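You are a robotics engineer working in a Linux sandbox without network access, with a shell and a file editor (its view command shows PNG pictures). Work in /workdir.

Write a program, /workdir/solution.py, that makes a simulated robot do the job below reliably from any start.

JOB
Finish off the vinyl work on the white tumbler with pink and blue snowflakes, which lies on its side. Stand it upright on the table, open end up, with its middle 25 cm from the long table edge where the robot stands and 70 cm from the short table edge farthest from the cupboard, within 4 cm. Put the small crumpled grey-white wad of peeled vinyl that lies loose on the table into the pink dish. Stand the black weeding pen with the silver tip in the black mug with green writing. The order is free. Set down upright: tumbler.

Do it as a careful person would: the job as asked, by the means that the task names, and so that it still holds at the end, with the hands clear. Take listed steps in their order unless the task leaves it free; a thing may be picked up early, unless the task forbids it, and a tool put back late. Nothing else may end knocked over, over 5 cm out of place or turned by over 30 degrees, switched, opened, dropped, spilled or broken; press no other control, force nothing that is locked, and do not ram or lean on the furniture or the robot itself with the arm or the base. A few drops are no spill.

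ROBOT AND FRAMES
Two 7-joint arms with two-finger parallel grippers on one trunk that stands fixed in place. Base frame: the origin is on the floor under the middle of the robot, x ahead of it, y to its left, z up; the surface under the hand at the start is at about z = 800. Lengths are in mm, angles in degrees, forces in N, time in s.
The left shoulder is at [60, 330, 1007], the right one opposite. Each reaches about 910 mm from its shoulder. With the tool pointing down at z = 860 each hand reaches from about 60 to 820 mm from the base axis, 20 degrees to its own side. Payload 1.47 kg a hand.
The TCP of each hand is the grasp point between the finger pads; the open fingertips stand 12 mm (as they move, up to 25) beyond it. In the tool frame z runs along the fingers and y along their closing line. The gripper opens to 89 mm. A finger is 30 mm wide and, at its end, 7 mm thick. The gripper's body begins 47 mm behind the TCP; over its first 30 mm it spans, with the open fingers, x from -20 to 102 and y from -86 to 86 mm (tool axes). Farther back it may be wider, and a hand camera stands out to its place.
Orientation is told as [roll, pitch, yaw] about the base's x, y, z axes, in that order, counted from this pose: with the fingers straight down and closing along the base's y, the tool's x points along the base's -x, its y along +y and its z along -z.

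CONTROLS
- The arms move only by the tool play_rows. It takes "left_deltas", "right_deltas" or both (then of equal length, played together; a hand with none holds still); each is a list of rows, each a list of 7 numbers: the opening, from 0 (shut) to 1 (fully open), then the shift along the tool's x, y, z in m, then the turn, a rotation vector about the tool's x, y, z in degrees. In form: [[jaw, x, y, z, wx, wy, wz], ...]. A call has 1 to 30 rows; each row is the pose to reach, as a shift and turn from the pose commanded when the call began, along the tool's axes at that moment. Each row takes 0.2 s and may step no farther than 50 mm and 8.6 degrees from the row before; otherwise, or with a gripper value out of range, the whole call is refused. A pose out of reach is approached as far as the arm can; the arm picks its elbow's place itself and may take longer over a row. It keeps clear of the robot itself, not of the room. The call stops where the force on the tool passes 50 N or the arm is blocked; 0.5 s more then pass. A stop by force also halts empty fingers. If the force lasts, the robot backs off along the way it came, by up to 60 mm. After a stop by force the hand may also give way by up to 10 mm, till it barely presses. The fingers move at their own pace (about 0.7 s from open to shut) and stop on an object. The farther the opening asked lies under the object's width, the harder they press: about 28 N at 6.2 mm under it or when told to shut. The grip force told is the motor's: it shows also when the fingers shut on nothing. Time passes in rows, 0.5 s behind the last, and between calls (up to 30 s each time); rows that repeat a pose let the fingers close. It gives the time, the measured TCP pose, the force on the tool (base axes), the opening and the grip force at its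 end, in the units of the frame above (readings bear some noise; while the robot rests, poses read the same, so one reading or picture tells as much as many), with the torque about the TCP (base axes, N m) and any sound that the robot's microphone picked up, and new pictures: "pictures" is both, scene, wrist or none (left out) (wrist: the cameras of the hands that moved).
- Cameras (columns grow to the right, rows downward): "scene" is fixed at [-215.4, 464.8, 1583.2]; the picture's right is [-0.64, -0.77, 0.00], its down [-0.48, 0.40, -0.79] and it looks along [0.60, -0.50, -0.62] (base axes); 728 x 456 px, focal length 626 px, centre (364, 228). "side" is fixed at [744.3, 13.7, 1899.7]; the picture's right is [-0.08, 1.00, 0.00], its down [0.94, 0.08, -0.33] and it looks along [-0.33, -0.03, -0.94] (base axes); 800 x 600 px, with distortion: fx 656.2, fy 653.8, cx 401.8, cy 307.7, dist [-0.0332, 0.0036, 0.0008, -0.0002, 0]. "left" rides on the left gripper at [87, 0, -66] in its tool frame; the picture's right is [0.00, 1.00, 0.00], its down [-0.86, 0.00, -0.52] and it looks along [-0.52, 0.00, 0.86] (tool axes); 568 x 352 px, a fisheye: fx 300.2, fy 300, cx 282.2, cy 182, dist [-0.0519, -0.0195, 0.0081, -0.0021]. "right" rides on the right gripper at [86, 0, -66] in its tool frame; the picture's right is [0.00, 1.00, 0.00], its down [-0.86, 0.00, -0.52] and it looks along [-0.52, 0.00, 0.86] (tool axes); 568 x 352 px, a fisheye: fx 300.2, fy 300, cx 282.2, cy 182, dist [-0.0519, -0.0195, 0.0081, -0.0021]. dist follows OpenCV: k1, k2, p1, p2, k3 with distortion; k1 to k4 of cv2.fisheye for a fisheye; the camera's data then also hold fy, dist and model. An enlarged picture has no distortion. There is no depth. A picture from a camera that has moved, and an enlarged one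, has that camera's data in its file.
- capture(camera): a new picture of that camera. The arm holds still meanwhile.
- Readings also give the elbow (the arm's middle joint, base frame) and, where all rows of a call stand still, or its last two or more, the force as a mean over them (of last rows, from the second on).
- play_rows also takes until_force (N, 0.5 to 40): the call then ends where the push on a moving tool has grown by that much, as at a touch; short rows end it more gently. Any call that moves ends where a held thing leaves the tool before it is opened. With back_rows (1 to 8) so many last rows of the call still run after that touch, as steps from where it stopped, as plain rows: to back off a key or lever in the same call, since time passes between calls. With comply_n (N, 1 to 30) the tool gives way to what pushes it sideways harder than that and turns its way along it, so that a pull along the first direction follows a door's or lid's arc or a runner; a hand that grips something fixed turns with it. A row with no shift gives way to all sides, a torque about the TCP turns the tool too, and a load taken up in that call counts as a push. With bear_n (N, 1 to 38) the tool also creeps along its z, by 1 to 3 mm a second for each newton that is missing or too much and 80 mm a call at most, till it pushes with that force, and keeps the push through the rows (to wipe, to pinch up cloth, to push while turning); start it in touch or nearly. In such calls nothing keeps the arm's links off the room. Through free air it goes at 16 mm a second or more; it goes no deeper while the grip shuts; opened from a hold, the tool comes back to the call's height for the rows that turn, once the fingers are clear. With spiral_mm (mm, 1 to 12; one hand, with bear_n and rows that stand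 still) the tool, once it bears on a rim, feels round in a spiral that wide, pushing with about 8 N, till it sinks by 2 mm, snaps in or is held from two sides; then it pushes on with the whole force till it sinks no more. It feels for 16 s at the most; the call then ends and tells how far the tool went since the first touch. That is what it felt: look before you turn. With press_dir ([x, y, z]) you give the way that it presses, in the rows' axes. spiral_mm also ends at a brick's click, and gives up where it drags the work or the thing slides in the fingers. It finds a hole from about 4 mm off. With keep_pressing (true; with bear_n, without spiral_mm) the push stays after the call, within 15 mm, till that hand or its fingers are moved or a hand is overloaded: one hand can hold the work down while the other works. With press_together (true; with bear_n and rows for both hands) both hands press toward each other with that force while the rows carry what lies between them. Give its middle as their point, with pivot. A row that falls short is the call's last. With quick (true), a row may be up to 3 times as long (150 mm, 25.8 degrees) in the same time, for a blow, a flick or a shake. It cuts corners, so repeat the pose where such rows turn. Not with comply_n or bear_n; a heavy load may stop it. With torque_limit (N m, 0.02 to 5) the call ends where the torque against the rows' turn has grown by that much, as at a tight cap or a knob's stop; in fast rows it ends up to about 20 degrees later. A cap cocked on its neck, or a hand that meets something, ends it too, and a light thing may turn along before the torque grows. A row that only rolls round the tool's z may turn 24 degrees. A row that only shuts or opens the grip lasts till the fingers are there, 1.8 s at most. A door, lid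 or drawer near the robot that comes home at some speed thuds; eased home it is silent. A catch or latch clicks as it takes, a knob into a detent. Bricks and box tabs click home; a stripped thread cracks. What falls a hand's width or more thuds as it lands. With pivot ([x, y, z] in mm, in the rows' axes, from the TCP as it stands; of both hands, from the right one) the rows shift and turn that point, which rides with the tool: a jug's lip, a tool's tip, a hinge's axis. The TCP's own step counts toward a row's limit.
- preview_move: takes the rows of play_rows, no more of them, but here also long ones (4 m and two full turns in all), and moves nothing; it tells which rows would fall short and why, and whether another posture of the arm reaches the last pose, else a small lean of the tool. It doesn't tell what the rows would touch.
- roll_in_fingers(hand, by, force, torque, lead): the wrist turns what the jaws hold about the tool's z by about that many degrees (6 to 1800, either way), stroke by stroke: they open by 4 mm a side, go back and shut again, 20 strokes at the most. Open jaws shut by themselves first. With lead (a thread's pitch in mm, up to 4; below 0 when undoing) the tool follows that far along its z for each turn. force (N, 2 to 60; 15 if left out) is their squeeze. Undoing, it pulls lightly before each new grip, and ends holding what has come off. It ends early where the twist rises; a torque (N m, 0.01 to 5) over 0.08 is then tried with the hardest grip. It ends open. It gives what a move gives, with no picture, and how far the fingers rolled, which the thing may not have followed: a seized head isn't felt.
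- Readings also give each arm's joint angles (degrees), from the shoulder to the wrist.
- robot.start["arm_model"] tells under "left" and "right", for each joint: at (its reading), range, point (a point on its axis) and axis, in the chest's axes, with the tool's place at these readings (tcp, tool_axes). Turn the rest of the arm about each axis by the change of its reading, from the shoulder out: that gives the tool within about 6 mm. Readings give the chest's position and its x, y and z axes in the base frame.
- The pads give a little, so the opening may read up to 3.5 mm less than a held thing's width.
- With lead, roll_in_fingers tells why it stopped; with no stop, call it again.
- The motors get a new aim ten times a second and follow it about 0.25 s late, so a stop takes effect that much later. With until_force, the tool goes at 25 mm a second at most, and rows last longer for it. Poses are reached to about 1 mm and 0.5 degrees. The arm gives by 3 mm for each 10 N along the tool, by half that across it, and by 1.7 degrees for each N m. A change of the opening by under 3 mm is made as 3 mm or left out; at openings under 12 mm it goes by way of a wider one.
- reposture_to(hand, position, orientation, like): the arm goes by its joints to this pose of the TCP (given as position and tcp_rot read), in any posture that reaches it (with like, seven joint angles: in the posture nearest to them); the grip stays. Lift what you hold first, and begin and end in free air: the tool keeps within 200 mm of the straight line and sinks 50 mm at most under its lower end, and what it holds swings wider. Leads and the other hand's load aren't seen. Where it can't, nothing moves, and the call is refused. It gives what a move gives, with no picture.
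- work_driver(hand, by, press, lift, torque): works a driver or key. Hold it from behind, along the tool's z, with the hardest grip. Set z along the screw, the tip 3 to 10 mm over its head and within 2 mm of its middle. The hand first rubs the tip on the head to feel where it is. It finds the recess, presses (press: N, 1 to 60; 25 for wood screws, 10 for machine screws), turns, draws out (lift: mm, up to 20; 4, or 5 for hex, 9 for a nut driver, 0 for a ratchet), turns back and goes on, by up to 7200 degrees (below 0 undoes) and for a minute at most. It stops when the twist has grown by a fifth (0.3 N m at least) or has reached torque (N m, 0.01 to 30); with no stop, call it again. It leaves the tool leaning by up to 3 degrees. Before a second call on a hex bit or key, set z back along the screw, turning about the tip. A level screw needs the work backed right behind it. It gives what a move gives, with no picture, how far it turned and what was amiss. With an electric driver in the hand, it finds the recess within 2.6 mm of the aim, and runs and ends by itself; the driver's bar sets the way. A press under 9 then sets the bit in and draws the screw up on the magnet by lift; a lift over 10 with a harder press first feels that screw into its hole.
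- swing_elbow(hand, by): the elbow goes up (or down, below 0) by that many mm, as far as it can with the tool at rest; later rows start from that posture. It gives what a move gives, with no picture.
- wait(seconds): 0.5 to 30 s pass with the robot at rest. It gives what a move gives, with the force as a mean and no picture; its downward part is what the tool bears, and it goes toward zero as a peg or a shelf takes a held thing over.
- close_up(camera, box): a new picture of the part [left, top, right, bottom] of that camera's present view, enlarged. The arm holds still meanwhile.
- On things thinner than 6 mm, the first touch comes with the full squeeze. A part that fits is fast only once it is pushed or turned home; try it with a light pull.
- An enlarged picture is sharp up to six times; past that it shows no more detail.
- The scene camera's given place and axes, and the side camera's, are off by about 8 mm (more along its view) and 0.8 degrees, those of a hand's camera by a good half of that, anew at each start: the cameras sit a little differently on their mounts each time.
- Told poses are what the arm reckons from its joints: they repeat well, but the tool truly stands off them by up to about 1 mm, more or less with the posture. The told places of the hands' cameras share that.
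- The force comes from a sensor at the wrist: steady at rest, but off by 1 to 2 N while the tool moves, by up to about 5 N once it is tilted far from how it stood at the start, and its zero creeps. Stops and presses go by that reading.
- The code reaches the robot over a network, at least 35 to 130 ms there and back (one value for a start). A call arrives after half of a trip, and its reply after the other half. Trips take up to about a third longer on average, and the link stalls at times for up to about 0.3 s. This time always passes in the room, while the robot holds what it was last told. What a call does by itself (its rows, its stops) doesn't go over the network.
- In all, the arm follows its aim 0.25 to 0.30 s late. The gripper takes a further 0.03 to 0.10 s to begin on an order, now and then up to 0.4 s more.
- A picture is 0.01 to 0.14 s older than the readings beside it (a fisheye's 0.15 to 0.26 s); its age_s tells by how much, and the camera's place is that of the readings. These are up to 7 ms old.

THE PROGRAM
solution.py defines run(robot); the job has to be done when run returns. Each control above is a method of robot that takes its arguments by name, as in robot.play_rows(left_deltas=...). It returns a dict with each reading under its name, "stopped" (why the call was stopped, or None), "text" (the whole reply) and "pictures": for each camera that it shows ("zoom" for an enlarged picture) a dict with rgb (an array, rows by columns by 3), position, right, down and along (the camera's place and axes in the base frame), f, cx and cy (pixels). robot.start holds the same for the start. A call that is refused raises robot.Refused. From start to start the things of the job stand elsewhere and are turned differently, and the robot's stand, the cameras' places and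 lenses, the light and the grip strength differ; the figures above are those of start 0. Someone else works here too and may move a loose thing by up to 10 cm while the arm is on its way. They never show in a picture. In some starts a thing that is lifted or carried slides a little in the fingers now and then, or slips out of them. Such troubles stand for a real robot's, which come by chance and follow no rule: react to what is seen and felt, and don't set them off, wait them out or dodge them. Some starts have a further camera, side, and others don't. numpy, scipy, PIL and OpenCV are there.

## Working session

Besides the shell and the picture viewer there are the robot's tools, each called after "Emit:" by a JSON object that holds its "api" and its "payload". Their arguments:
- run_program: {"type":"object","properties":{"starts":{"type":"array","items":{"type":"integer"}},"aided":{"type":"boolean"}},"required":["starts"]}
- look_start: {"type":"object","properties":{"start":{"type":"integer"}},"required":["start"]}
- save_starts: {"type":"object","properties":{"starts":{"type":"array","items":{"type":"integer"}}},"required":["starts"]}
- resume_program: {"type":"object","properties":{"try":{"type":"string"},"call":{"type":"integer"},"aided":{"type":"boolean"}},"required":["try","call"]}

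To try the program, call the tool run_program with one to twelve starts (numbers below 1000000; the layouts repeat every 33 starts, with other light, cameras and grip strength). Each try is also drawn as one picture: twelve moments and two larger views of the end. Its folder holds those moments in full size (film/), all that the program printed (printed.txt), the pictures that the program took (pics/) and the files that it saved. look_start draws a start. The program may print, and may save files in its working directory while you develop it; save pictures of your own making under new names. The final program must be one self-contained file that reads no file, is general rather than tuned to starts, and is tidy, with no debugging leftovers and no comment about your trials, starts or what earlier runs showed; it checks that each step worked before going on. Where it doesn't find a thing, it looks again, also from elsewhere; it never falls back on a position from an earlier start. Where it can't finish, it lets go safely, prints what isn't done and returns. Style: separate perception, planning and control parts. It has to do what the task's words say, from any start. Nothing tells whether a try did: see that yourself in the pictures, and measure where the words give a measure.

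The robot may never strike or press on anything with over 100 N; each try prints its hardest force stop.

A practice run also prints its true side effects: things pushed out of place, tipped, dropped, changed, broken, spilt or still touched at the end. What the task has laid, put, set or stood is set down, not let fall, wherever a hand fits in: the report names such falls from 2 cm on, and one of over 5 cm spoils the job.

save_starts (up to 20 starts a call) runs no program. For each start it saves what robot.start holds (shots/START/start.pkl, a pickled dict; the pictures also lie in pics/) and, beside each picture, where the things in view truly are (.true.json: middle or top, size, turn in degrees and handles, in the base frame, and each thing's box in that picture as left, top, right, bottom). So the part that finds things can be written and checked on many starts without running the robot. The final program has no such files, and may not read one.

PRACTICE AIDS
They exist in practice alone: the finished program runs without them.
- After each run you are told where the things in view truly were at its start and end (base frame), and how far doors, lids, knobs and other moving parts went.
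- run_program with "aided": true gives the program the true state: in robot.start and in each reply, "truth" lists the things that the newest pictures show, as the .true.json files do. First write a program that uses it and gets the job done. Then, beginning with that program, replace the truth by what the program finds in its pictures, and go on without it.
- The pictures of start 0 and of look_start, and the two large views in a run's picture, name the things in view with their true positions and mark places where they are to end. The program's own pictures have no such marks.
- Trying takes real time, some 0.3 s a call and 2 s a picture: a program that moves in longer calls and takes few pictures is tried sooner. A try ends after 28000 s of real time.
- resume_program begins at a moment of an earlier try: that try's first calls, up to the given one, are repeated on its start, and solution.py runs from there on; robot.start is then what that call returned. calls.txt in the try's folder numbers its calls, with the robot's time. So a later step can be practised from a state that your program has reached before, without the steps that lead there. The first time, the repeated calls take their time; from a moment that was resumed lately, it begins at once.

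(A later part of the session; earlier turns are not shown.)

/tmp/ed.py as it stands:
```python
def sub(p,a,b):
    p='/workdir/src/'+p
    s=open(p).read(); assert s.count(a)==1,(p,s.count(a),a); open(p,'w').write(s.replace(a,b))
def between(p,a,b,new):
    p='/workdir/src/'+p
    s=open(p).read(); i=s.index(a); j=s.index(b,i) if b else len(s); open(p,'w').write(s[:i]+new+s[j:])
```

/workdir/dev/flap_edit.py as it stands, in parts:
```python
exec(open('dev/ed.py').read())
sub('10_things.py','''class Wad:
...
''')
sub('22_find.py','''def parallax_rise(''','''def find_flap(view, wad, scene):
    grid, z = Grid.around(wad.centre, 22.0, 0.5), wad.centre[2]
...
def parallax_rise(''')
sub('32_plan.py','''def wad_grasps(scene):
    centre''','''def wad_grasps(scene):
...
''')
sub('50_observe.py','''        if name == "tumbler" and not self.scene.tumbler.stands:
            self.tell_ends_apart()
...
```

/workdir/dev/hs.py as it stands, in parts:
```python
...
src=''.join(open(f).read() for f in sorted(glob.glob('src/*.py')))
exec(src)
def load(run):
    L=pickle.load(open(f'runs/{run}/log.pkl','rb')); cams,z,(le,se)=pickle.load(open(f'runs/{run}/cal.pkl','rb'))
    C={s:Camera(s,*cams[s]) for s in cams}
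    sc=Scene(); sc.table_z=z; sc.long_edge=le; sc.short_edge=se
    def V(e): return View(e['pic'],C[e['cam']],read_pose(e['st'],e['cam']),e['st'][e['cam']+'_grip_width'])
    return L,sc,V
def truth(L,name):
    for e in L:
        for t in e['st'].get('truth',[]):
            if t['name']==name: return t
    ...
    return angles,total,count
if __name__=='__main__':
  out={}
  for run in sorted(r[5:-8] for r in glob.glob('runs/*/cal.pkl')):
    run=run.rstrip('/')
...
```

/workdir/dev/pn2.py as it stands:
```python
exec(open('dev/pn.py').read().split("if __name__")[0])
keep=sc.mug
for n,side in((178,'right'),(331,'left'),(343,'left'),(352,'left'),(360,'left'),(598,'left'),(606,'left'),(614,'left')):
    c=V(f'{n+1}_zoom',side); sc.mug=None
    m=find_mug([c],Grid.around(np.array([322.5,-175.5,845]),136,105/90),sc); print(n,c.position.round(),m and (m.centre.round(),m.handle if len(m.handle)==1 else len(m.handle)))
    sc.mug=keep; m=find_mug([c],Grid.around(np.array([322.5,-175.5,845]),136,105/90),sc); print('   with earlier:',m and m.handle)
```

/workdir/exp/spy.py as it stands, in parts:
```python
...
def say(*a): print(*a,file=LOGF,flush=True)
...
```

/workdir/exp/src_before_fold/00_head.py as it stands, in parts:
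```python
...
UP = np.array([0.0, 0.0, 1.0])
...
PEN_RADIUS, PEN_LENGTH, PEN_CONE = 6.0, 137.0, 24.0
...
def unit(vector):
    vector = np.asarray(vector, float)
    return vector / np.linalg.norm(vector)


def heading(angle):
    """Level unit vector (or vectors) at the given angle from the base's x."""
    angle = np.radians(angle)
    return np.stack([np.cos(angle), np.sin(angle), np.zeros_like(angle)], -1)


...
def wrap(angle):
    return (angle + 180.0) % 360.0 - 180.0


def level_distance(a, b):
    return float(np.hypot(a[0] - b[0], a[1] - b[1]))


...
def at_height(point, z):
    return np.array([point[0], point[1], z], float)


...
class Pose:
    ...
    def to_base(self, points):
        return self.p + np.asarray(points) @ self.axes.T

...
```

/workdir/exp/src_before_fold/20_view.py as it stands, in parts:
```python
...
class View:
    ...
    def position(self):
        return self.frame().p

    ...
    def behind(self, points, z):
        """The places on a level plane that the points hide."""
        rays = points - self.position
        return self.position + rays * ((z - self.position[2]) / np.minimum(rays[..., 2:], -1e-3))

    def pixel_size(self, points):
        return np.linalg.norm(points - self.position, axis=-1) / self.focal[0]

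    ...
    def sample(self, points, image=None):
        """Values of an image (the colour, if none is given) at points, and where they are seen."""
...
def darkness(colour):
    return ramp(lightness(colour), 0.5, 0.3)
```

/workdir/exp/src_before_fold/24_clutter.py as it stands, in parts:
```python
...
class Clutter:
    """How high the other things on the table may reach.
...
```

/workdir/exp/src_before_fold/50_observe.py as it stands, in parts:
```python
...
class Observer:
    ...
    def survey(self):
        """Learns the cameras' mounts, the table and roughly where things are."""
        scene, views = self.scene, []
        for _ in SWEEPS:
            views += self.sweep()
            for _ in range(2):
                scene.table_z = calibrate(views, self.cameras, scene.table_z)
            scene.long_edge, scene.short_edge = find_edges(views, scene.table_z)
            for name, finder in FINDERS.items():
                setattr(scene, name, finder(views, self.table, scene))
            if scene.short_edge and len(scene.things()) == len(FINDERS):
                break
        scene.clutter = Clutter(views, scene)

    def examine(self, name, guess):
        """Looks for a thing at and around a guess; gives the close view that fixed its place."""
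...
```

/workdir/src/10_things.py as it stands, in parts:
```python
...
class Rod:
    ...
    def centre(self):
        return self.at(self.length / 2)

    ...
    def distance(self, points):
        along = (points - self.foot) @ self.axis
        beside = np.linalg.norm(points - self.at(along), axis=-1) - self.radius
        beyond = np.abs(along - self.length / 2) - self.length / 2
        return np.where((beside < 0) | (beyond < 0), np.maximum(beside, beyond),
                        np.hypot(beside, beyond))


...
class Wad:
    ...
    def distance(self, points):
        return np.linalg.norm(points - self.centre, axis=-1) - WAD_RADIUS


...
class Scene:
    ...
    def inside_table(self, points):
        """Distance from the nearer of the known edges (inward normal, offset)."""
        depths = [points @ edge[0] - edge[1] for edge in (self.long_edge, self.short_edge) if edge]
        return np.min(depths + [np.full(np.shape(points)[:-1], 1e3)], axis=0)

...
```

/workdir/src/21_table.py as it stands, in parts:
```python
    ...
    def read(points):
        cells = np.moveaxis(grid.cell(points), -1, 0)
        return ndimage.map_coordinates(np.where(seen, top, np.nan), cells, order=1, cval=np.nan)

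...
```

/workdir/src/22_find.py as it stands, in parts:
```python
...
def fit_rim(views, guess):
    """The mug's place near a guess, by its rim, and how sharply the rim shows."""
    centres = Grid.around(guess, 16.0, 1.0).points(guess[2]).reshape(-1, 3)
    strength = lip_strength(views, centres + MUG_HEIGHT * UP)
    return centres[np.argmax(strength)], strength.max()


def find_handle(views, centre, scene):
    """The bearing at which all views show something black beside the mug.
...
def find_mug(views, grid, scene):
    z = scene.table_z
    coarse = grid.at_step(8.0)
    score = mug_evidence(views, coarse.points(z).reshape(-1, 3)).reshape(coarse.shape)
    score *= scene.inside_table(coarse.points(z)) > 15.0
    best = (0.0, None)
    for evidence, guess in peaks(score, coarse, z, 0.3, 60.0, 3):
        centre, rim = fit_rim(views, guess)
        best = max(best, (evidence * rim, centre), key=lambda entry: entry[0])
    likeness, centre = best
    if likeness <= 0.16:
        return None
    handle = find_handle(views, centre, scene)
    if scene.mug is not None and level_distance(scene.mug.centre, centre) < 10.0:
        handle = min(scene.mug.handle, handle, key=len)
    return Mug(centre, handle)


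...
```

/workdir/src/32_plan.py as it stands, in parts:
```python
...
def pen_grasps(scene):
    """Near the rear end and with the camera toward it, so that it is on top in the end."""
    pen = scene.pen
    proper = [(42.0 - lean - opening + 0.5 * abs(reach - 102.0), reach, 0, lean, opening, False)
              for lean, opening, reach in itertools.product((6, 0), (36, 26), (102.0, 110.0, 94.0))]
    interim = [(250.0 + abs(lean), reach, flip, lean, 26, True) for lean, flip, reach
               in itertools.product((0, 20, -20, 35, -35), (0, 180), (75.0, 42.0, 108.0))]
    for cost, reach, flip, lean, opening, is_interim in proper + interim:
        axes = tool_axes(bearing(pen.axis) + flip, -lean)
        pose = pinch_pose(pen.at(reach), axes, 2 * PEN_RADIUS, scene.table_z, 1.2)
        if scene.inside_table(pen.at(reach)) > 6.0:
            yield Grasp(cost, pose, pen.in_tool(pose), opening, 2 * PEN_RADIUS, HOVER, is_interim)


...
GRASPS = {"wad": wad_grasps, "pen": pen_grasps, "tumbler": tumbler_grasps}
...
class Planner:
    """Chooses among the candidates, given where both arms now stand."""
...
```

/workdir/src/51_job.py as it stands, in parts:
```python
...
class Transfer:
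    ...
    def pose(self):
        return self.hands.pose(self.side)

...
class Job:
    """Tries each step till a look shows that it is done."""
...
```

```bash
cd /workdir; python3 - <<'E'
exec(open('dev/ed.py').read())
sub('22_find.py','''        handle = min(scene.mug.handle, handle, key=len)
''','''        shared = np.intersect1d(scene.mug.handle, handle)
        handle = shared if len(shared) else scene.mug.handle
''')
sub('32_plan.py','''    interim = [(250.0 + abs(lean), reach, flip, lean, 26, True) for lean, flip, reach
               in itertools.product((0, 20, -20, 35, -35), (0, 180), (75.0, 42.0, 108.0))]
''','''    interim = [(250.0 + abs(lean) + 0.3 * abs(reach - 75.0), reach, flip, lean, 26, True)
               for lean, flip, reach in itertools.product((0, 20, -20, 35, -35, 50, -50), (0, 180),
                                                          (75.0, 42.0, 108.0, 28.0, 120.0))]
''')
E
python3 dev/pn2.py | grep earlier | uniq -c; (OMP_NUM_THREADS=1 python3 dev/pmc.py 3 120 140 60 > /tmp/a.txt &  OMP_NUM_THREADS=1 python3 dev/pmc.py 2 120 180 180 > /tmp/b.txt; wait); cat /tmp/a.txt /tmp/b.txt
```

```text
      8    with earlier: [-104.]
2 [274. -86.] 2 mug [ 300. -148.] -67 dish [529. -63.] gaps [ 14. 130.]
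{'proper': 100, 'interim': 19, 'none': 1} 311.7146260738373
13 [405.  39.] -15 mug [ 242. -162.] -99 dish [396. -12.] gaps [190.   5.]
12 [ 282. -134.] -138 mug [ 323. -175.] -104 dish [ 508. -186.] gaps [  8. 142.]
{'proper': 96, 'interim': 22, 'none': 2} 311.8389196395874
```

```bash
cd /workdir; cat dev/build.py; ls exp; cat exp/spy.py > exp/penonly.py; cat >> exp/penonly.py <<'E'
STEPS={'pen':STEPS['pen']}
E
python3 dev/build.py exp/penonly.py
```

```text
import glob,sys
parts=[open(f).read().strip('\n') for f in sorted(glob.glob('/workdir/src/*.py'))]
if len(sys.argv)>1: parts+= [open(f).read().strip('\n') for f in sys.argv[1:]]
open('/workdir/solution.py','w').write('\n\n\n'.join(parts)+'\n')
aided_job.py
aj.py
base.py
dev_build.py
e1.py
e2.py
e3.py
e4.py
e5.py
foot_head.py
rel.py
rim.py
slide2.py
slide3.py
spy.py
src_before_fold
src_before_nudge
src_before_sight
src_dev
wadtest.py
```

Emit:
{"api": "resume_program", "payload": {"try": "050_start342", "call": 151, "aided": true}}

```text
start 342: the program ran to its end; ended at 2059 s after 1594 calls; force stops 0; side effects: none; picture: runs/052_start342/film.png
truly, at the start (base frame, mm): snowflake tumbler middle [638.0, 113.0, 837.0], turned -112.0 degrees; craft table top [630.0, 100.0, 800.0], turned -90.0 degrees; vinyl wad middle [399.0, 61.0, 806.0], turned 115.0 degrees; scrap dish middle [508.0, -186.0, 815.0], turned 9.0 degrees; weeding pen middle [248.0, -41.0, 807.0], turned -90.0 degrees; steel mug middle [323.0, -192.0, 844.0], turned 1.0 degrees; vinyl overhang middle [542.0, 151.0, 836.0], its own corners [[537.0, 152.0, 800.0], [538.0, 152.0, 800.0], [546.0, 149.0, 800.0], [546.0, 149.0, 800.0]], 39% lying open; weeding pen button middle [315.0, -40.0, 806.0], slid to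 -0.0 (shut 0.0, open 5.0); vinyl wad middle [523.0, -184.0, 811.0], turned 9.0 degrees; tumbler cradle middle [545.0, -320.0, 821.0], turned -90.0 degrees; short vinyl strip middle [619.0, 148.0, 814.0], its own corners [[572.0, 179.0, 834.0], [666.0, 114.0, 802.0], [663.0, 110.0, 800.0], [569.0, 179.0, 829.0]], 100% lying open; resin ball middle [502.0, 429.0, 823.0], turned -90.0 degrees
truly, at the end (base frame, mm): snowflake tumbler middle [638.0, 113.0, 837.0], turned -112.0 degrees; craft table top [630.0, 100.0, 800.0], turned -90.0 degrees; vinyl wad middle [490.0, -188.0, 810.0], turned 94.0 degrees; scrap dish middle [508.0, -186.0, 815.0], turned 9.0 degrees; weeding pen middle [313.0, -105.0, 805.0], turned 102.0 degrees; steel mug middle [323.0, -192.0, 844.0], turned 1.0 degrees; epoxy cup middle [485.0, 600.0, 831.0], turned -90.0 degrees; resin ball middle [502.0, 429.0, 823.0], turned -90.0 degrees; paint brush middle [545.0, -530.0, 804.0], turned -2.0 degrees; microfibre cloth middle [543.0, -658.0, 803.0], its own corners [[466.0, -583.0, 803.0], [470.0, -730.0, 805.0], [617.0, -730.0, 804.0], [613.0, -583.0, 803.0]], 100% lying open; vinyl squeegee middle [490.0, -451.0, 805.0], turned -82.0 degrees; epoxy brush middle [465.0, 790.0, 804.0], turned -87.0 degrees; eye bolt middle [550.0, 434.0, 808.0], turned 100.0 degrees; heat gun middle [613.0, 685.0, 827.0], turned -90.0 degrees
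truly, parts that move: weeding pen button slides from 0 (shut) to 5 (open) mm: -0 at the start, -0 to -0 on the way, -0 at the end; UV lamp key slides from 0 (shut) to 2 (open) mm: -0 at the start, -0 to -0 on the way, -0 at the end; heat gun switch turns from -12 (shut) to 12 (open) degrees: -12 at the start, -12 to -12 on the way, -12 at the end; kitchen scale tare button slides from 0 (shut) to 2 (open) mm: -0 at the start, -0 to -0 on the way, -0 at the end
Setback: no hand can take the pen where it is
Setback: the pen was not found
Setback: the pen was not found
Setback: no hand can take the pen where it is
Setback: the pen was not found
Setback: the pen was not found
Setback: the pen was not found
Setback: the pen was not found
Setback: the pen was not found
Setback: the pen was not found
Setback: the pen was not found
Setback: the pen was not found
NOT done: stand the weeding pen in the black mug
```

```bash
cd /workdir; cp final_v3.py solution.py; grep -v '^  #' runs/052_start342/trace.txt | grep -v '/sweep' | sed -E 's/ bler.*//' | cut -c1-130 | head -50; grep find_mug runs/052_start342/trace.txt | cut -c1-60
```

```text
calibrate -> 800  5.4s
calibrate -> 800  4.5s
find_edges -> (([1. 0. 0.] 180) ([ 0. -1. -0.] -946))  2.3s
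find_lying_tumbler -> Rod[636.  113.6 837.1] b159 z0.00  5.0s
find_dish -> [ 510.  -186.   800.1]  
find_mug -> Mug[ 324.  -176.   800.1] hx37  1.8s
find_pen -> Rod[ 318.  -106.   806.1] b12 z0.00  3.1s
find_wad -> [548.  180.  806.1]  1.1s
===== pen
VIEW 14 right pen/prepare/mug/examine
VIEW 15 right pen/prepare/mug/examine/zoom
find_mug -> Mug[ 323.5 -176.5  800.1] h92.0  
VIEW 16 right prepare/pen/examine
VIEW 17 right prepare/pen/examine/zoom
find_pen -> Rod[ 317.  -104.   806.1] b13 z0.00  1.1s
pick pen -> (None None)  10.9s
SETBACK Setback('no hand can take the pen where it is')
===== pen
VIEW 18 right pen/prepare/mug/examine
VIEW 19 right pen/prepare/mug/examine/zoom
find_mug -> Mug[ 324.  -176.   800.1] h92.0  
VIEW 20 right prepare/pen/examine
VIEW 21 right prepare/pen/examine/zoom
find_pen -> None  
find_pen -> None  1.5s
VIEW 22 right prepare/pen/examine
VIEW 23 right prepare/pen/examine/zoom
find_pen -> None  1.1s
find_pen -> None  1.8s
VIEW 24 right prepare/pen/examine
VIEW 25 right prepare/pen/examine/zoom
find_pen -> None  
find_pen -> None  1.1s
find_pen -> Rod[ 317.  -106.   806.1] b12 z0.00  3.1s
VIEW 38 left prepare/pen/examine
VIEW 39 left prepare/pen/examine/zoom
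find_pen -> None  
find_pen -> None  1.1s
VIEW 40 left prepare/pen/examine
VIEW 41 left prepare/pen/examine/zoom
find_pen -> None  1.1s
find_pen -> None  1.7s
VIEW 42 left prepare/pen/examine
VIEW 43 left prepare/pen/examine/zoom
find_pen -> None  
find_pen -> None  1.4s
find_pen -> None  3.9s
find_pen -> Rod[ 318.  -104.   806.1] b12 z0.00  3.8s
VIEW 58 right prepare/pen/examine
VIEW 59 right prepare/pen/examine/zoom
find_mug -> Mug[ 324.  -176.   800.1] hx37  1.8s
find_mug -> Mug[ 323.5 -176.5  800.1] h92.0  
find_mug -> Mug[ 324.  -176.   800.1] h92.0  
find_mug -> Mug[ 324.5 -176.5  800.1] h92.0  
find_mug -> Mug[ 324.  -177.   800.1] h92.0  
find_mug -> Mug[ 321.5 -171.5  800.1] h92.0  
find_mug -> Mug[ 322.  -172.   800.1] h92.0  
find_mug -> Mug[ 321.5 -171.5  800.1] h92.0  
find_mug -> Mug[ 322.  -172.   800.1] h92.0  
find_mug -> Mug[ 321.5 -172.5  800.1] h92.0  
find_mug -> Mug[ 322.  -172.   800.1] h92.0  
find_mug -> Mug[ 322.5 -172.5  800.1] h92.0  
find_mug -> Mug[ 322.  -171.   800.1] h92.0  
```

```bash
cd /workdir; python3 - <<'E'
exec(open('dev/ed.py').read())
between('22_find.py','def find_handle','def find_mug','''def find_handle(views, centre, scene):
    """The bearing at which all views show something black beside the mug.

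    Where none stands out, it gives all those that no view shows to be clear.
    """
    angles = np.arange(-180.0, 180.0, 4.0)
    bow = np.array([[56.0, 73.0], [65.0, 70.0], [70.0, 60.0], [70.0, 48.0], [68.0, 36.0]])
    points = centre + heading(angles)[:, None] * bow[:, :1] + bow[:, 1:] * UP
    total, count, clear = np.zeros(len(angles)), np.zeros(len(angles)), np.zeros(len(angles), bool)
    for view in views:
        values, seen = view.sample(points, darkness(view.colour))
        seen &= scene.inside_table(view.behind(points, scene.table_z)) > 3.0
        toward = unit((view.position - centre) * [1, 1, 0])
        slant = level_distance(view.position, centre) / (view.position[2] - centre[2])
        seen &= ((np.abs(np.cross(toward, heading(angles))[:, 2]) > 0.75) | (slant < 0.2))[:, None]
        size = max(float(view.pixel_size(centre)), 0.7)
        total += (values * seen).sum(axis=1) / size ** 2
        count += seen.sum(axis=1) / size ** 2
        light = (seen & (values < 0.1)).sum(axis=1) >= 4
        clear |= ndimage.minimum_filter1d(light, 3, mode="wrap") & (size < 2.0)
    score = ndimage.gaussian_filter1d(total / (count + 0.1), 1.0, mode="wrap") * ~clear
    best = angles[np.argmax(score)]
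    rival = score[np.abs(wrap(angles - best)) > 25.0].max()
    if score.max() > max(0.5, rival + 0.2):
        return np.array([best])
    return angles if clear.all() else angles[~clear]


''')
E
cat > dev/hs2.py <<'E'
exec(open('dev/hs.py').read().split("if __name__")[0].replace("exec(src)","src=src.replace('    best = angles[np.argmax(score)]\\n    rival','    find_handle.clear=clear\\n    best = angles[np.argmax(score)]\\n    rival'); exec(src)"))
A=np.arange(-180.,180,4)
def d(h,t): return f'{wrap(h[0]-t):.0f}' if len(h)==1 else f'x{len(h)}/{np.abs(wrap(h-t)).min():.0f}'
for run in sorted(r[5:-8] for r in glob.glob('runs/*/cal.pkl')):
    if int(run[:3])<40: continue
    L,sc,V=load(run); m=truth(L,'steel mug'); n=next((i for i,e in enumerate(L) if 'sweep' not in e['tag']),len(L))
    if m is None or n<10: continue
    t=wrap(m['yaw']-105.); views=[V(e) for e in L[:n]]
    c=at_height(np.array(m['centre'])-16.5*heading(m['yaw']-90.),sc.table_z); c,_=fit_rim(views,c)
    h=find_handle(views,c,sc); cl=find_handle.clear; out=[d(h,t),f'open {(~cl).sum()} margin {np.abs(wrap(A[cl]-t)).min():.0f}']
    for e in [e for e in L if 'mug' in e['tag'] and 'zoom' in e['tag']][:2]:
        v=[V(e)]; k=find_handle(v,fit_rim(v,c)[0],sc); s=np.intersect1d(h,k); h=s if len(s) else h; out+=[d(k,t)+'>'+d(h,t)]
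    print(run,*out)
E
python3 dev/hs2.py
```

```text
046_start12 0 open 5 margin 12 0>0
046_start23 2 open 44 margin 14 x71/2>2
046_start27 0 open 5 margin 12 0>0
046_start30 0 open 5 margin 12 x56/0>0
046_start5 0 open 8 margin 12 0>0 0>0
046_start74 1 open 15 margin 19 x52/1>1 x52/1>1
047_start13 -1 open 45 margin 15 x71/1>-1
047_start20 -2 open 18 margin 14 x52/2>-2
047_start23 2 open 44 margin 14 x70/2>2 x68/2>2
047_start27 0 open 5 margin 12 0>0
047_start30 0 open 5 margin 12 0>0
048_start200 -1 open 19 margin 11 x72/1>-1 -1>-1
048_start201 2 open 9 margin 18 6>2
048_start202 0 open 30 margin 16 0>0
048_start204 1 open 59 margin 17 1>1
048_start205 -1 open 61 margin 85 x65/1>-1
048_start206 1 open 18 margin 19 x54/1>1
048_start207 -1 open 24 margin 11 x54/1>-1
048_start208 -2 open 48 margin 10 -2>-2 -2>-2
048_start209 0 open 29 margin 16 0>0
048_start212 x48/1 open 48 margin 57 x67/1>x46/1 x67/1>x46/1
048_start213 2 open 5 margin 10 -2>2
048_start214 -3 open 10 margin 13 x52/1>-3
049_start215 -1 open 5 margin 9 x62/1>-1
049_start216 -1 open 30 margin 25 x63/1>-1 x63/1>-1
049_start217 -1 open 53 margin 25 x65/1>-1 x66/1>-1
049_start219 x51/1 open 51 margin 35 x72/1>x51/1
049_start220 1 open 6 margin 11 1>1
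049_start222 -3 open 20 margin 17 -3>-3
049_start223 -1 open 5 margin 11 x52/1>-1 3>-1
049_start224 -2 open 32 margin 22 -2>-2
049_start226 -3 open 61 margin 17 -3>-3
049_start227 -1 open 19 margin 17 x52/1>-1
049_start229 -3 open 5 margin 9 x52/1>-3
049_start230 1 open 15 margin 13 1>1
051_start342 0 open 6 margin 12 0>0
052_start342 x26/0 open 26 margin 12 -164>x26/0 -168>x26/0
```

```bash
cd /workdir; cat > dev/hs3.py <<'E'
exec(open('dev/hs.py').read().split("if __name__")[0].replace("exec(src)","src=src.replace('    best = angles[np.argmax(score)]\\n    rival','    find_handle.d=(clear,score,count)\\n    best = angles[np.argmax(score)]\\n    rival'); exec(src)"))
A=np.arange(-180.,180,4)
L,sc,V=load('052_start342'); views=[V(e) for e in L[:14]]; c=np.array([324,-176,800.1])
print(find_handle(views,c,sc)); cl,s,n=find_handle.d
print(' '.join(f'{int(a)}:{x:.2f}/{k:.1f}' for a,x,k,q in zip(A,s,n,cl) if not q))
E
python3 dev/hs3.py
```

```text
[-164. -160. -120. -116. -112. -108. -104. -100.  -96.   16.   20.   24.
   28.   32.   36.   40.   44.   48.   52.   56.   60.   64.   68.   72.
   76.   80.   84.]
-164:0.00/4.1 -160:0.00/2.1 -120:0.21/6.9 -116:0.35/6.9 -112:0.53/6.9 -108:0.72/6.9 -104:0.75/6.9 -100:0.57/10.5 -96:0.34/10.5 16:0.00/3.0 20:0.00/0.5 24:0.00/0.5 28:0.00/0.5 32:0.00/0.5 36:0.02/2.5 40:0.04/1.9 44:0.08/4.3 48:0.16/4.3 52:0.31/4.3 56:0.51/4.3 60:0.67/4.3 64:0.71/4.3 68:0.60/4.3 72:0.48/4.3 76:0.42/4.3 80:0.40/7.8 84:0.38/7.8
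```

```bash
cd /workdir; python3 - <<'E'
exec(open('dev/ed.py').read())
sub('22_find.py','''        seen &= scene.inside_table(view.behind(points, scene.table_z)) > 3.0
        toward = unit((view.position - centre)''','''        seen &= scene.inside_table(view.behind(points, scene.table_z)) > 3.0
        if scene.pen is not None:
            seen &= scene.pen.distance(view.behind(points, scene.table_z + PEN_RADIUS)) > 6.0
        toward = unit((view.position - centre)''')
sub('50_observe.py','''                break
        scene.clutter = Clutter(views, scene)
''','''                break
        if scene.mug and scene.pen:  # a pen beside the mug passes for its handle till it is known
            scene.mug.handle = find_handle(views, scene.mug.centre, scene)
        scene.clutter = Clutter(views, scene)
''')
E
sed -i "s/^    t=wrap(m\['yaw'\]-105.); views/    pn=truth(L,'weeding pen'); a=heading(pn['yaw']+90.); sc.pen=Rod(np.array(pn['centre'])-a*65,a,137.,6.)\n&/" dev/hs2.py; python3 dev/hs2.py | awk '{print $1,$2,$6,$7,$8}' | paste - - ; cat exp/spy.py > exp/penonly.py; echo "STEPS={'pen':STEPS['pen']}; Job.ROUNDS=1" >> exp/penonly.py; python3 dev/build.py exp/penonly.py
```

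```text
046_start12 0 12 0>0 	046_start23 2 14 x71/2>2 
046_start27 0 12 0>0 	046_start30 0 12 x56/0>0 
046_start5 0 12 0>0 0>0	046_start74 1 19 x52/1>1 x52/1>1
047_start13 -1 15 x71/1>-1 	047_start20 -2 14 x52/2>-2 
047_start23 2 14 x70/2>2 x68/2>2	047_start27 0 12 0>0 
047_start30 0 12 0>0 	048_start200 -1 11 x72/1>-1 -1>-1
048_start201 2 18 6>2 	048_start202 0 16 0>0 
048_start204 1 17 1>1 	048_start205 -1 85 x65/1>-1 
048_start206 1 19 x54/1>1 	048_start207 -1 11 x54/1>-1 
048_start208 -2 10 -2>-2 -2>-2	048_start209 0 16 0>0 
048_start212 x48/1 57 x67/1>x46/1 x67/1>x46/1	048_start213 2 10 -2>2 
048_start214 -3 13 x52/1>-3 	049_start215 -1 9 x62/1>-1 
049_start216 -1 25 x63/1>-1 x63/1>-1	049_start217 -1 25 x65/1>-1 x66/1>-1
049_start219 x51/1 35 x72/1>x51/1 	049_start220 1 11 1>1 
049_start222 -3 17 -3>-3 	049_start223 -1 11 x52/1>-1 3>-1
049_start224 -2 22 -2>-2 	049_start226 -3 17 -3>-3 
049_start227 -1 17 x52/1>-1 	049_start229 -3 9 x52/1>-3 
049_start230 1 13 1>1 	051_start342 0 12 0>0 
052_start342 0 12 x66/0>0 x66/0>0	
```

Emit:
{"api": "resume_program", "payload": {"try": "050_start342", "call": 151, "aided": true}}

```text
start 342: the program ran to its end; ended at 421 s after 152 calls; force stops 0; side effects: none; picture: runs/053_start342/film.png
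truly, at the start (base frame, mm): snowflake tumbler middle [638.0, 113.0, 837.0], turned -112.0 degrees; craft table top [630.0, 100.0, 800.0], turned -90.0 degrees; vinyl wad middle [399.0, 61.0, 806.0], turned 115.0 degrees; scrap dish middle [508.0, -186.0, 815.0], turned 9.0 degrees; weeding pen middle [248.0, -41.0, 807.0], turned -90.0 degrees; steel mug middle [323.0, -192.0, 844.0], turned 1.0 degrees; vinyl overhang middle [542.0, 151.0, 836.0], its own corners [[537.0, 152.0, 800.0], [538.0, 152.0, 800.0], [546.0, 149.0, 800.0], [546.0, 149.0, 800.0]], 39% lying open; weeding pen button middle [315.0, -40.0, 806.0], slid to -0.0 (shut 0.0, open 5.0); vinyl wad middle [523.0, -184.0, 811.0], turned 9.0 degrees; tumbler cradle middle [545.0, -320.0, 821.0], turned -90.0 degrees; short vinyl strip middle [619.0, 148.0, 814.0], its own corners [[572.0, 179.0, 834.0], [666.0, 114.0, 802.0], [663.0, 110.0, 800.0], [569.0, 179.0, 829.0]], 100% lying open; resin ball middle [502.0, 429.0, 823.0], turned -90.0 degrees
truly, at the end (base frame, mm): snowflake tumbler middle [638.0, 113.0, 837.0], turned -112.0 degrees; craft table top [630.0, 100.0, 800.0], turned -90.0 degrees; vinyl wad middle [490.0, -188.0, 810.0], turned 94.0 degrees; scrap dish middle [508.0, -186.0, 815.0], turned 9.0 degrees; weeding pen middle [345.0, -198.0, 875.0], turned -12.0 degrees; steel mug middle [323.0, -192.0, 844.0], turned 1.0 degrees; epoxy cup middle [485.0, 600.0, 831.0], turned -90.0 degrees; resin ball middle [502.0, 429.0, 823.0], turned -90.0 degrees; paint brush middle [545.0, -530.0, 804.0], turned -2.0 degrees; microfibre cloth middle [543.0, -658.0, 803.0], its own corners [[466.0, -583.0, 803.0], [470.0, -730.0, 805.0], [617.0, -730.0, 804.0], [613.0, -583.0, 803.0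]], 100% lying open; vinyl squeegee middle [490.0, -451.0, 805.0], turned -82.0 degrees; epoxy brush middle [465.0, 790.0, 804.0], turned -87.0 degrees; eye bolt middle [550.0, 434.0, 808.0], turned 100.0 degrees; heat gun middle [613.0, 685.0, 827.0], turned -90.0 degrees; weeding pen button middle [354.0, -204.0, 941.0], slid to -0.0 (shut 0.0, open 5.0)
truly, parts that move: weeding pen button slides from 0 (shut) to 5 (open) mm: -0 at the start, -0 to -0 on the way, -0 at the end; heat gun switch turns from -12 (shut) to 12 (open) degrees: -12 at the start, -12 to -12 on the way, -12 at the end; UV lamp key slides from 0 (shut) to 2 (open) mm: -0 at the start, -0 to -0 on the way, -0 at the end; kitchen scale tare button slides from 0 (shut) to 2 (open) mm: -0 at the start, -0 to -0 on the way, -0 at the end
Setback: the pen slipped out of the fingers
Done: stand the weeding pen in the black mug
```

```bash
cd /workdir; cp final_v3.py solution.py; awk '/===== pen/,0' runs/053_start342/trace.txt | grep -v '/zoom' | sed -E 's/ bler\[[^]]*\][-0-9\/]*//; s/ wad\[[^]]*\][-0-9\/]*//g; s/ dish\[[^]]*\][-0-9\/]*//' | cut -c1-150 | head -62
```

```text
===== pen
  # 59 299.9 play r 6 [301.2, -730.2, 1110.4] F [-0.1, -0.9, 0.5] w 88.3 0.0 
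  # 60 302.4 repo r 0 [391.4, -135.0, 1106.6] F [-0.4, -0.1, -0.6] w 88.3 0.2 
  # 62 304.0 play r 5 [391.0, -136.0, 1052.3] F [-0.3, -0.3, -0.5] w 88.3 0.0 
VIEW 14 right pen/prepare/mug/examine pen[313,-105,805]102/90 mug[323,-192,844]1/0
find_mug -> Mug[ 323.5 -175.5  799.5] h-104.0  
  # 66 305.6 play r 3 [361.4, -68.5, 980.2] F [-0.3, 0.2, -0.6] w 88.3 0.0 
VIEW 16 right prepare/pen/examine pen[313,-105,805]102/90 mug[323,-192,844]1/0
find_pen -> Rod[ 318.  -105.   805.5] b12 z0.00  
pick pen -> (left Grasp P[369.5 -94.1 829.6] x-168 z-168 t20 o26)  1.4s
  # 70 309.4 play r 4 [361.7, -69.4, 1106.4] F [-0.3, -0.1, -0.5] w 88.3 0.0 
  # 71 311.9 repo r 0 [340.2, -600.2, 1139.9] F [-0.2, -0.7, -0.2] w 88.3 0.0 
  # 73 313.8 play r 6 [339.5, -600.0, 1140.5] F [-0.3, -0.6, 0.2] w 88.3 0.1 
  # 75 315.7 play l 6 [339.3, 600.3, 1140.6] F [0.3, 0.0, 0.1] w 25.7 0.1 
  # 76 318.6 repo l 0 [285.6, 12.7, 1110.1] F [-0.1, 0.2, 0.1] w 25.7 0.1 
  # 78 320.8 play l 8 [391.2, -88.8, 889.8] F [-0.2, 0.2, 0.2] w 25.7 0.0 
  # 79 322.0 play l 3 [391.1, -88.5, 890.1] F [0.1, 0.1, 0.1] w 25.7 0.0 
VIEW 18 left take pen[313,-105,805]102/90 mug[323,-192,844]1/0
find_pen -> Rod[ 318.  -103.   805.5] b12 z0.00  
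confirm pen -> [-0.4  1.9  0. ]  
  # 81 323.6 play l 1 [390.5, -87.9, 890.4] F [0.3, 0.3, -0.2] w 25.7 0.0 
  # 82 326.7 play l 8 [369.9, -92.0, 834.9] F [0.3, 0.5, 0.1] w 25.7 0.0 
  # 83 330.2 play l 24 [369.4, -91.8, 828.5] F [0.2, -0.1, 0.7] w 25.7 0.0 stopped in row 15 (left hand): the force on the tool changed by as much as 
lower_to_touch left P[369.1 -92.1 829.6] x-168 z-168 t20 -> -1.09  4.4s
  # 84 331.0 play l 1 [369.4, -91.9, 829.3] F [0.2, 0.0, 0.3] w 25.7 0.0 
  # 85 332.0 play l 1 [369.5, -91.9, 830.7] F [-0.1, 0.3, 0.3] w 18.7 0.1 
  # 86 333.3 play l 1 [369.5, -92.0, 829.5] F [0.0, 0.1, 0.1] w 15.6 0.1 
  # 87 334.1 play l 1 [369.5, -92.0, 829.6] F [0.1, -0.1, 0.2] w 12.0 0.5 
  # 88 335.1 play l 1 [369.5, -92.1, 829.6] F [-0.1, -0.1, 0.2] w 12.0 14.0 
  # 89 336.5 play l 3 [369.5, -92.1, 829.6] F [0.0, 0.1, 0.0] w 15.1 0.1 
  # 90 337.9 play l 3 [369.5, -92.1, 829.7] F [-0.1, -0.1, 0.3] w 12.0 27.9 
  # 91 339.2 play l 3 [369.5, -91.7, 860.1] F [0.1, 0.3, -0.3] w 12.0 28.2 
     IN pen [46.   1.  42.2] tilt 90 z 826.0
  # 93 340.8 play l 6 [351.7, 10.5, 859.4] F [0.1, 0.8, -0.2] w 0.0 20.8 stopped in row 6 (left hand): the held thing left the tool; the commanded pos
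     IN pen [ 24.2 -63.2  65.8] tilt 90 z 797.0
  # 94 343.2 play l 9 [351.1, 10.9, 989.4] F [0.4, 0.4, 0.0] w 0.0 20.8 
     IN pen [-21.5 -64.1 188.7] tilt 90 z 796.0
SETBACK Setback('the pen slipped out of the fingers')
  # 96 346.0 play l 6 [314.8, 40.7, 1110.7] F [0.5, 0.3, 0.2] w 0.0 21.1 
     IN pen [ -90.9 -100.4  292.7] tilt 90 z 796.0
  # 97 349.1 repo l 0 [339.5, 600.5, 1140.6] F [-0.2, 0.2, 0.4] w 0.0 21.0 
     IN pen [-469.5  530.5  223.5] tilt 90 z 796.0
  # 99 350.9 play l 6 [340.6, 598.7, 1139.8] F [-0.1, 0.0, 0.1] w 0.0 20.8 
     IN pen [-466.5  532.4  218.8] tilt 90 z 796.0
  # 101 352.9 play r 6 [340.5, -599.8, 1140.2] F [0.2, -0.5, -0.2] w 88.3 0.0 
  # 102 355.2 repo r 0 [355.8, -155.8, 1109.8] F [-0.6, -0.3, -0.6] w 88.3 0.0 
  # 104 356.8 play r 5 [330.6, -172.6, 1061.4] F [-0.6, -0.3, -0.6] w 88.3 0.1 
VIEW 19 right check/pen/is_in_place pen[322,-62,805]98/90 mug[323,-192,844]1/0
mug_is_unmoved -> True  
pen_is_in_mug -> False  
is_in_place pen -> False  11.8s
===== pen
  # 108 359.1 play r 3 [389.7, -136.1, 1052.6] F [-0.3, 0.0, -0.7] w 88.3 0.1 
VIEW 21 right pen/prepare/mug/examine pen[322,-62,805]98/90 mug[323,-192,844]1/0
find_mug -> Mug[ 323.  -175.   799.5] h-104.0  
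  # 112 361.9 play r 5 [307.5, 7.3, 988.6] F [-0.6, -0.2, -0.7] w 88.3 0.0 
VIEW 23 right prepare/pen/examine pen[322,-62,805]98/90 mug[323,-192,844]1/0
find_pen -> Rod[324.3 -57.7 805.5] b7 z0.00  
  # 116 364.1 play r 2 [331.1, -50.1, 988.5] F [-0.6, -0.1, -0.8] w 88.3 0.1 
VIEW 25 right prepare/pen/examine pen[322,-62,805]98/90 mug[323,-192,844]1/0
find_pen -> Rod[325.3 -59.7 805.5] b7 z0.00  
pick pen -> (right Grasp P[366.1 -54.7 827.4] x7 z-173 t6 o36)  2.5s
```

View /workdir/runs/053_start342/film.png

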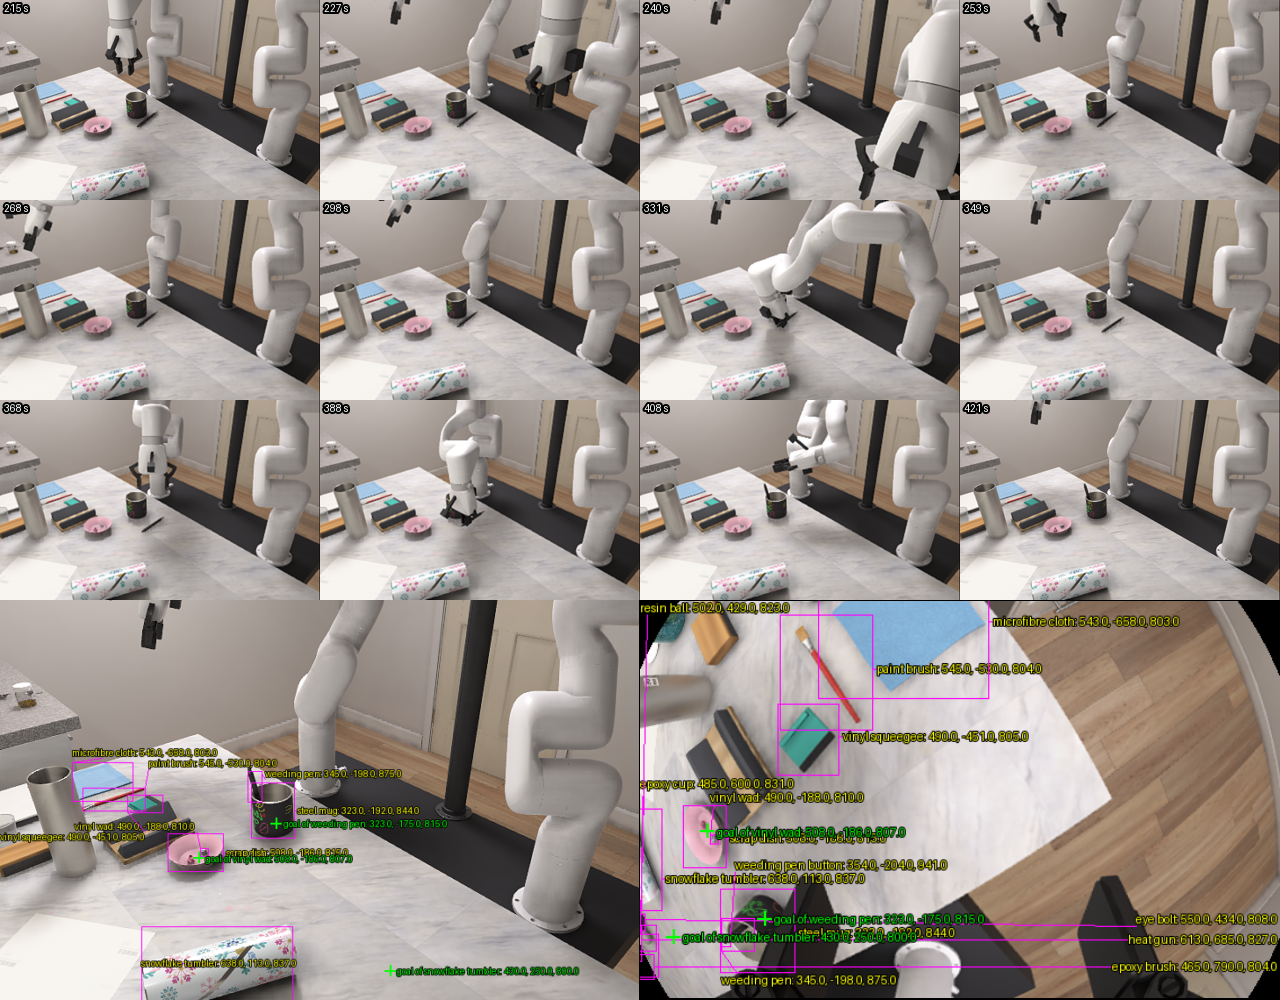

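```bash
cd /workdir; cat exp/spy.py > exp/interim.py; cat >> exp/interim.py <<'E'
STEPS={'pen':STEPS['pen']}; Job.ROUNDS=2
_pg=pen_grasps; CALLS=[0]; _pick=Planner.pick
def pg(scene):
    rng=np.random.default_rng(int(abs(scene.mug.centre[0]*7+scene.pen.foot[1]))+CALLS[0])
    for g in _pg(scene):
        if CALLS[0]>2: yield g
        elif g.interim:
            reach=(g.pose.to_base([0,0,25.])-scene.pen.foot)@scene.pen.axis
            if (reach<36 or reach>114) and abs(g.pose.axes[2,0])>0.5:
                g.cost=rng.uniform(0,200); yield g
GRASPS['pen']=pg
def pick(s,name):
    CALLS[0]+=1; r=_pick(s,name)
    if r[1]: say('CHOSEN reach %.0f zx %.2f'%((r[1].pose.to_base([0,0,25.])-s.scene.pen.foot)@s.scene.pen.axis,r[1].pose.axes[2,0]),r[1].interim)
    return r
Planner.pick=pick
E
python3 dev/build.py exp/interim.py
```

```text
(no output)
```

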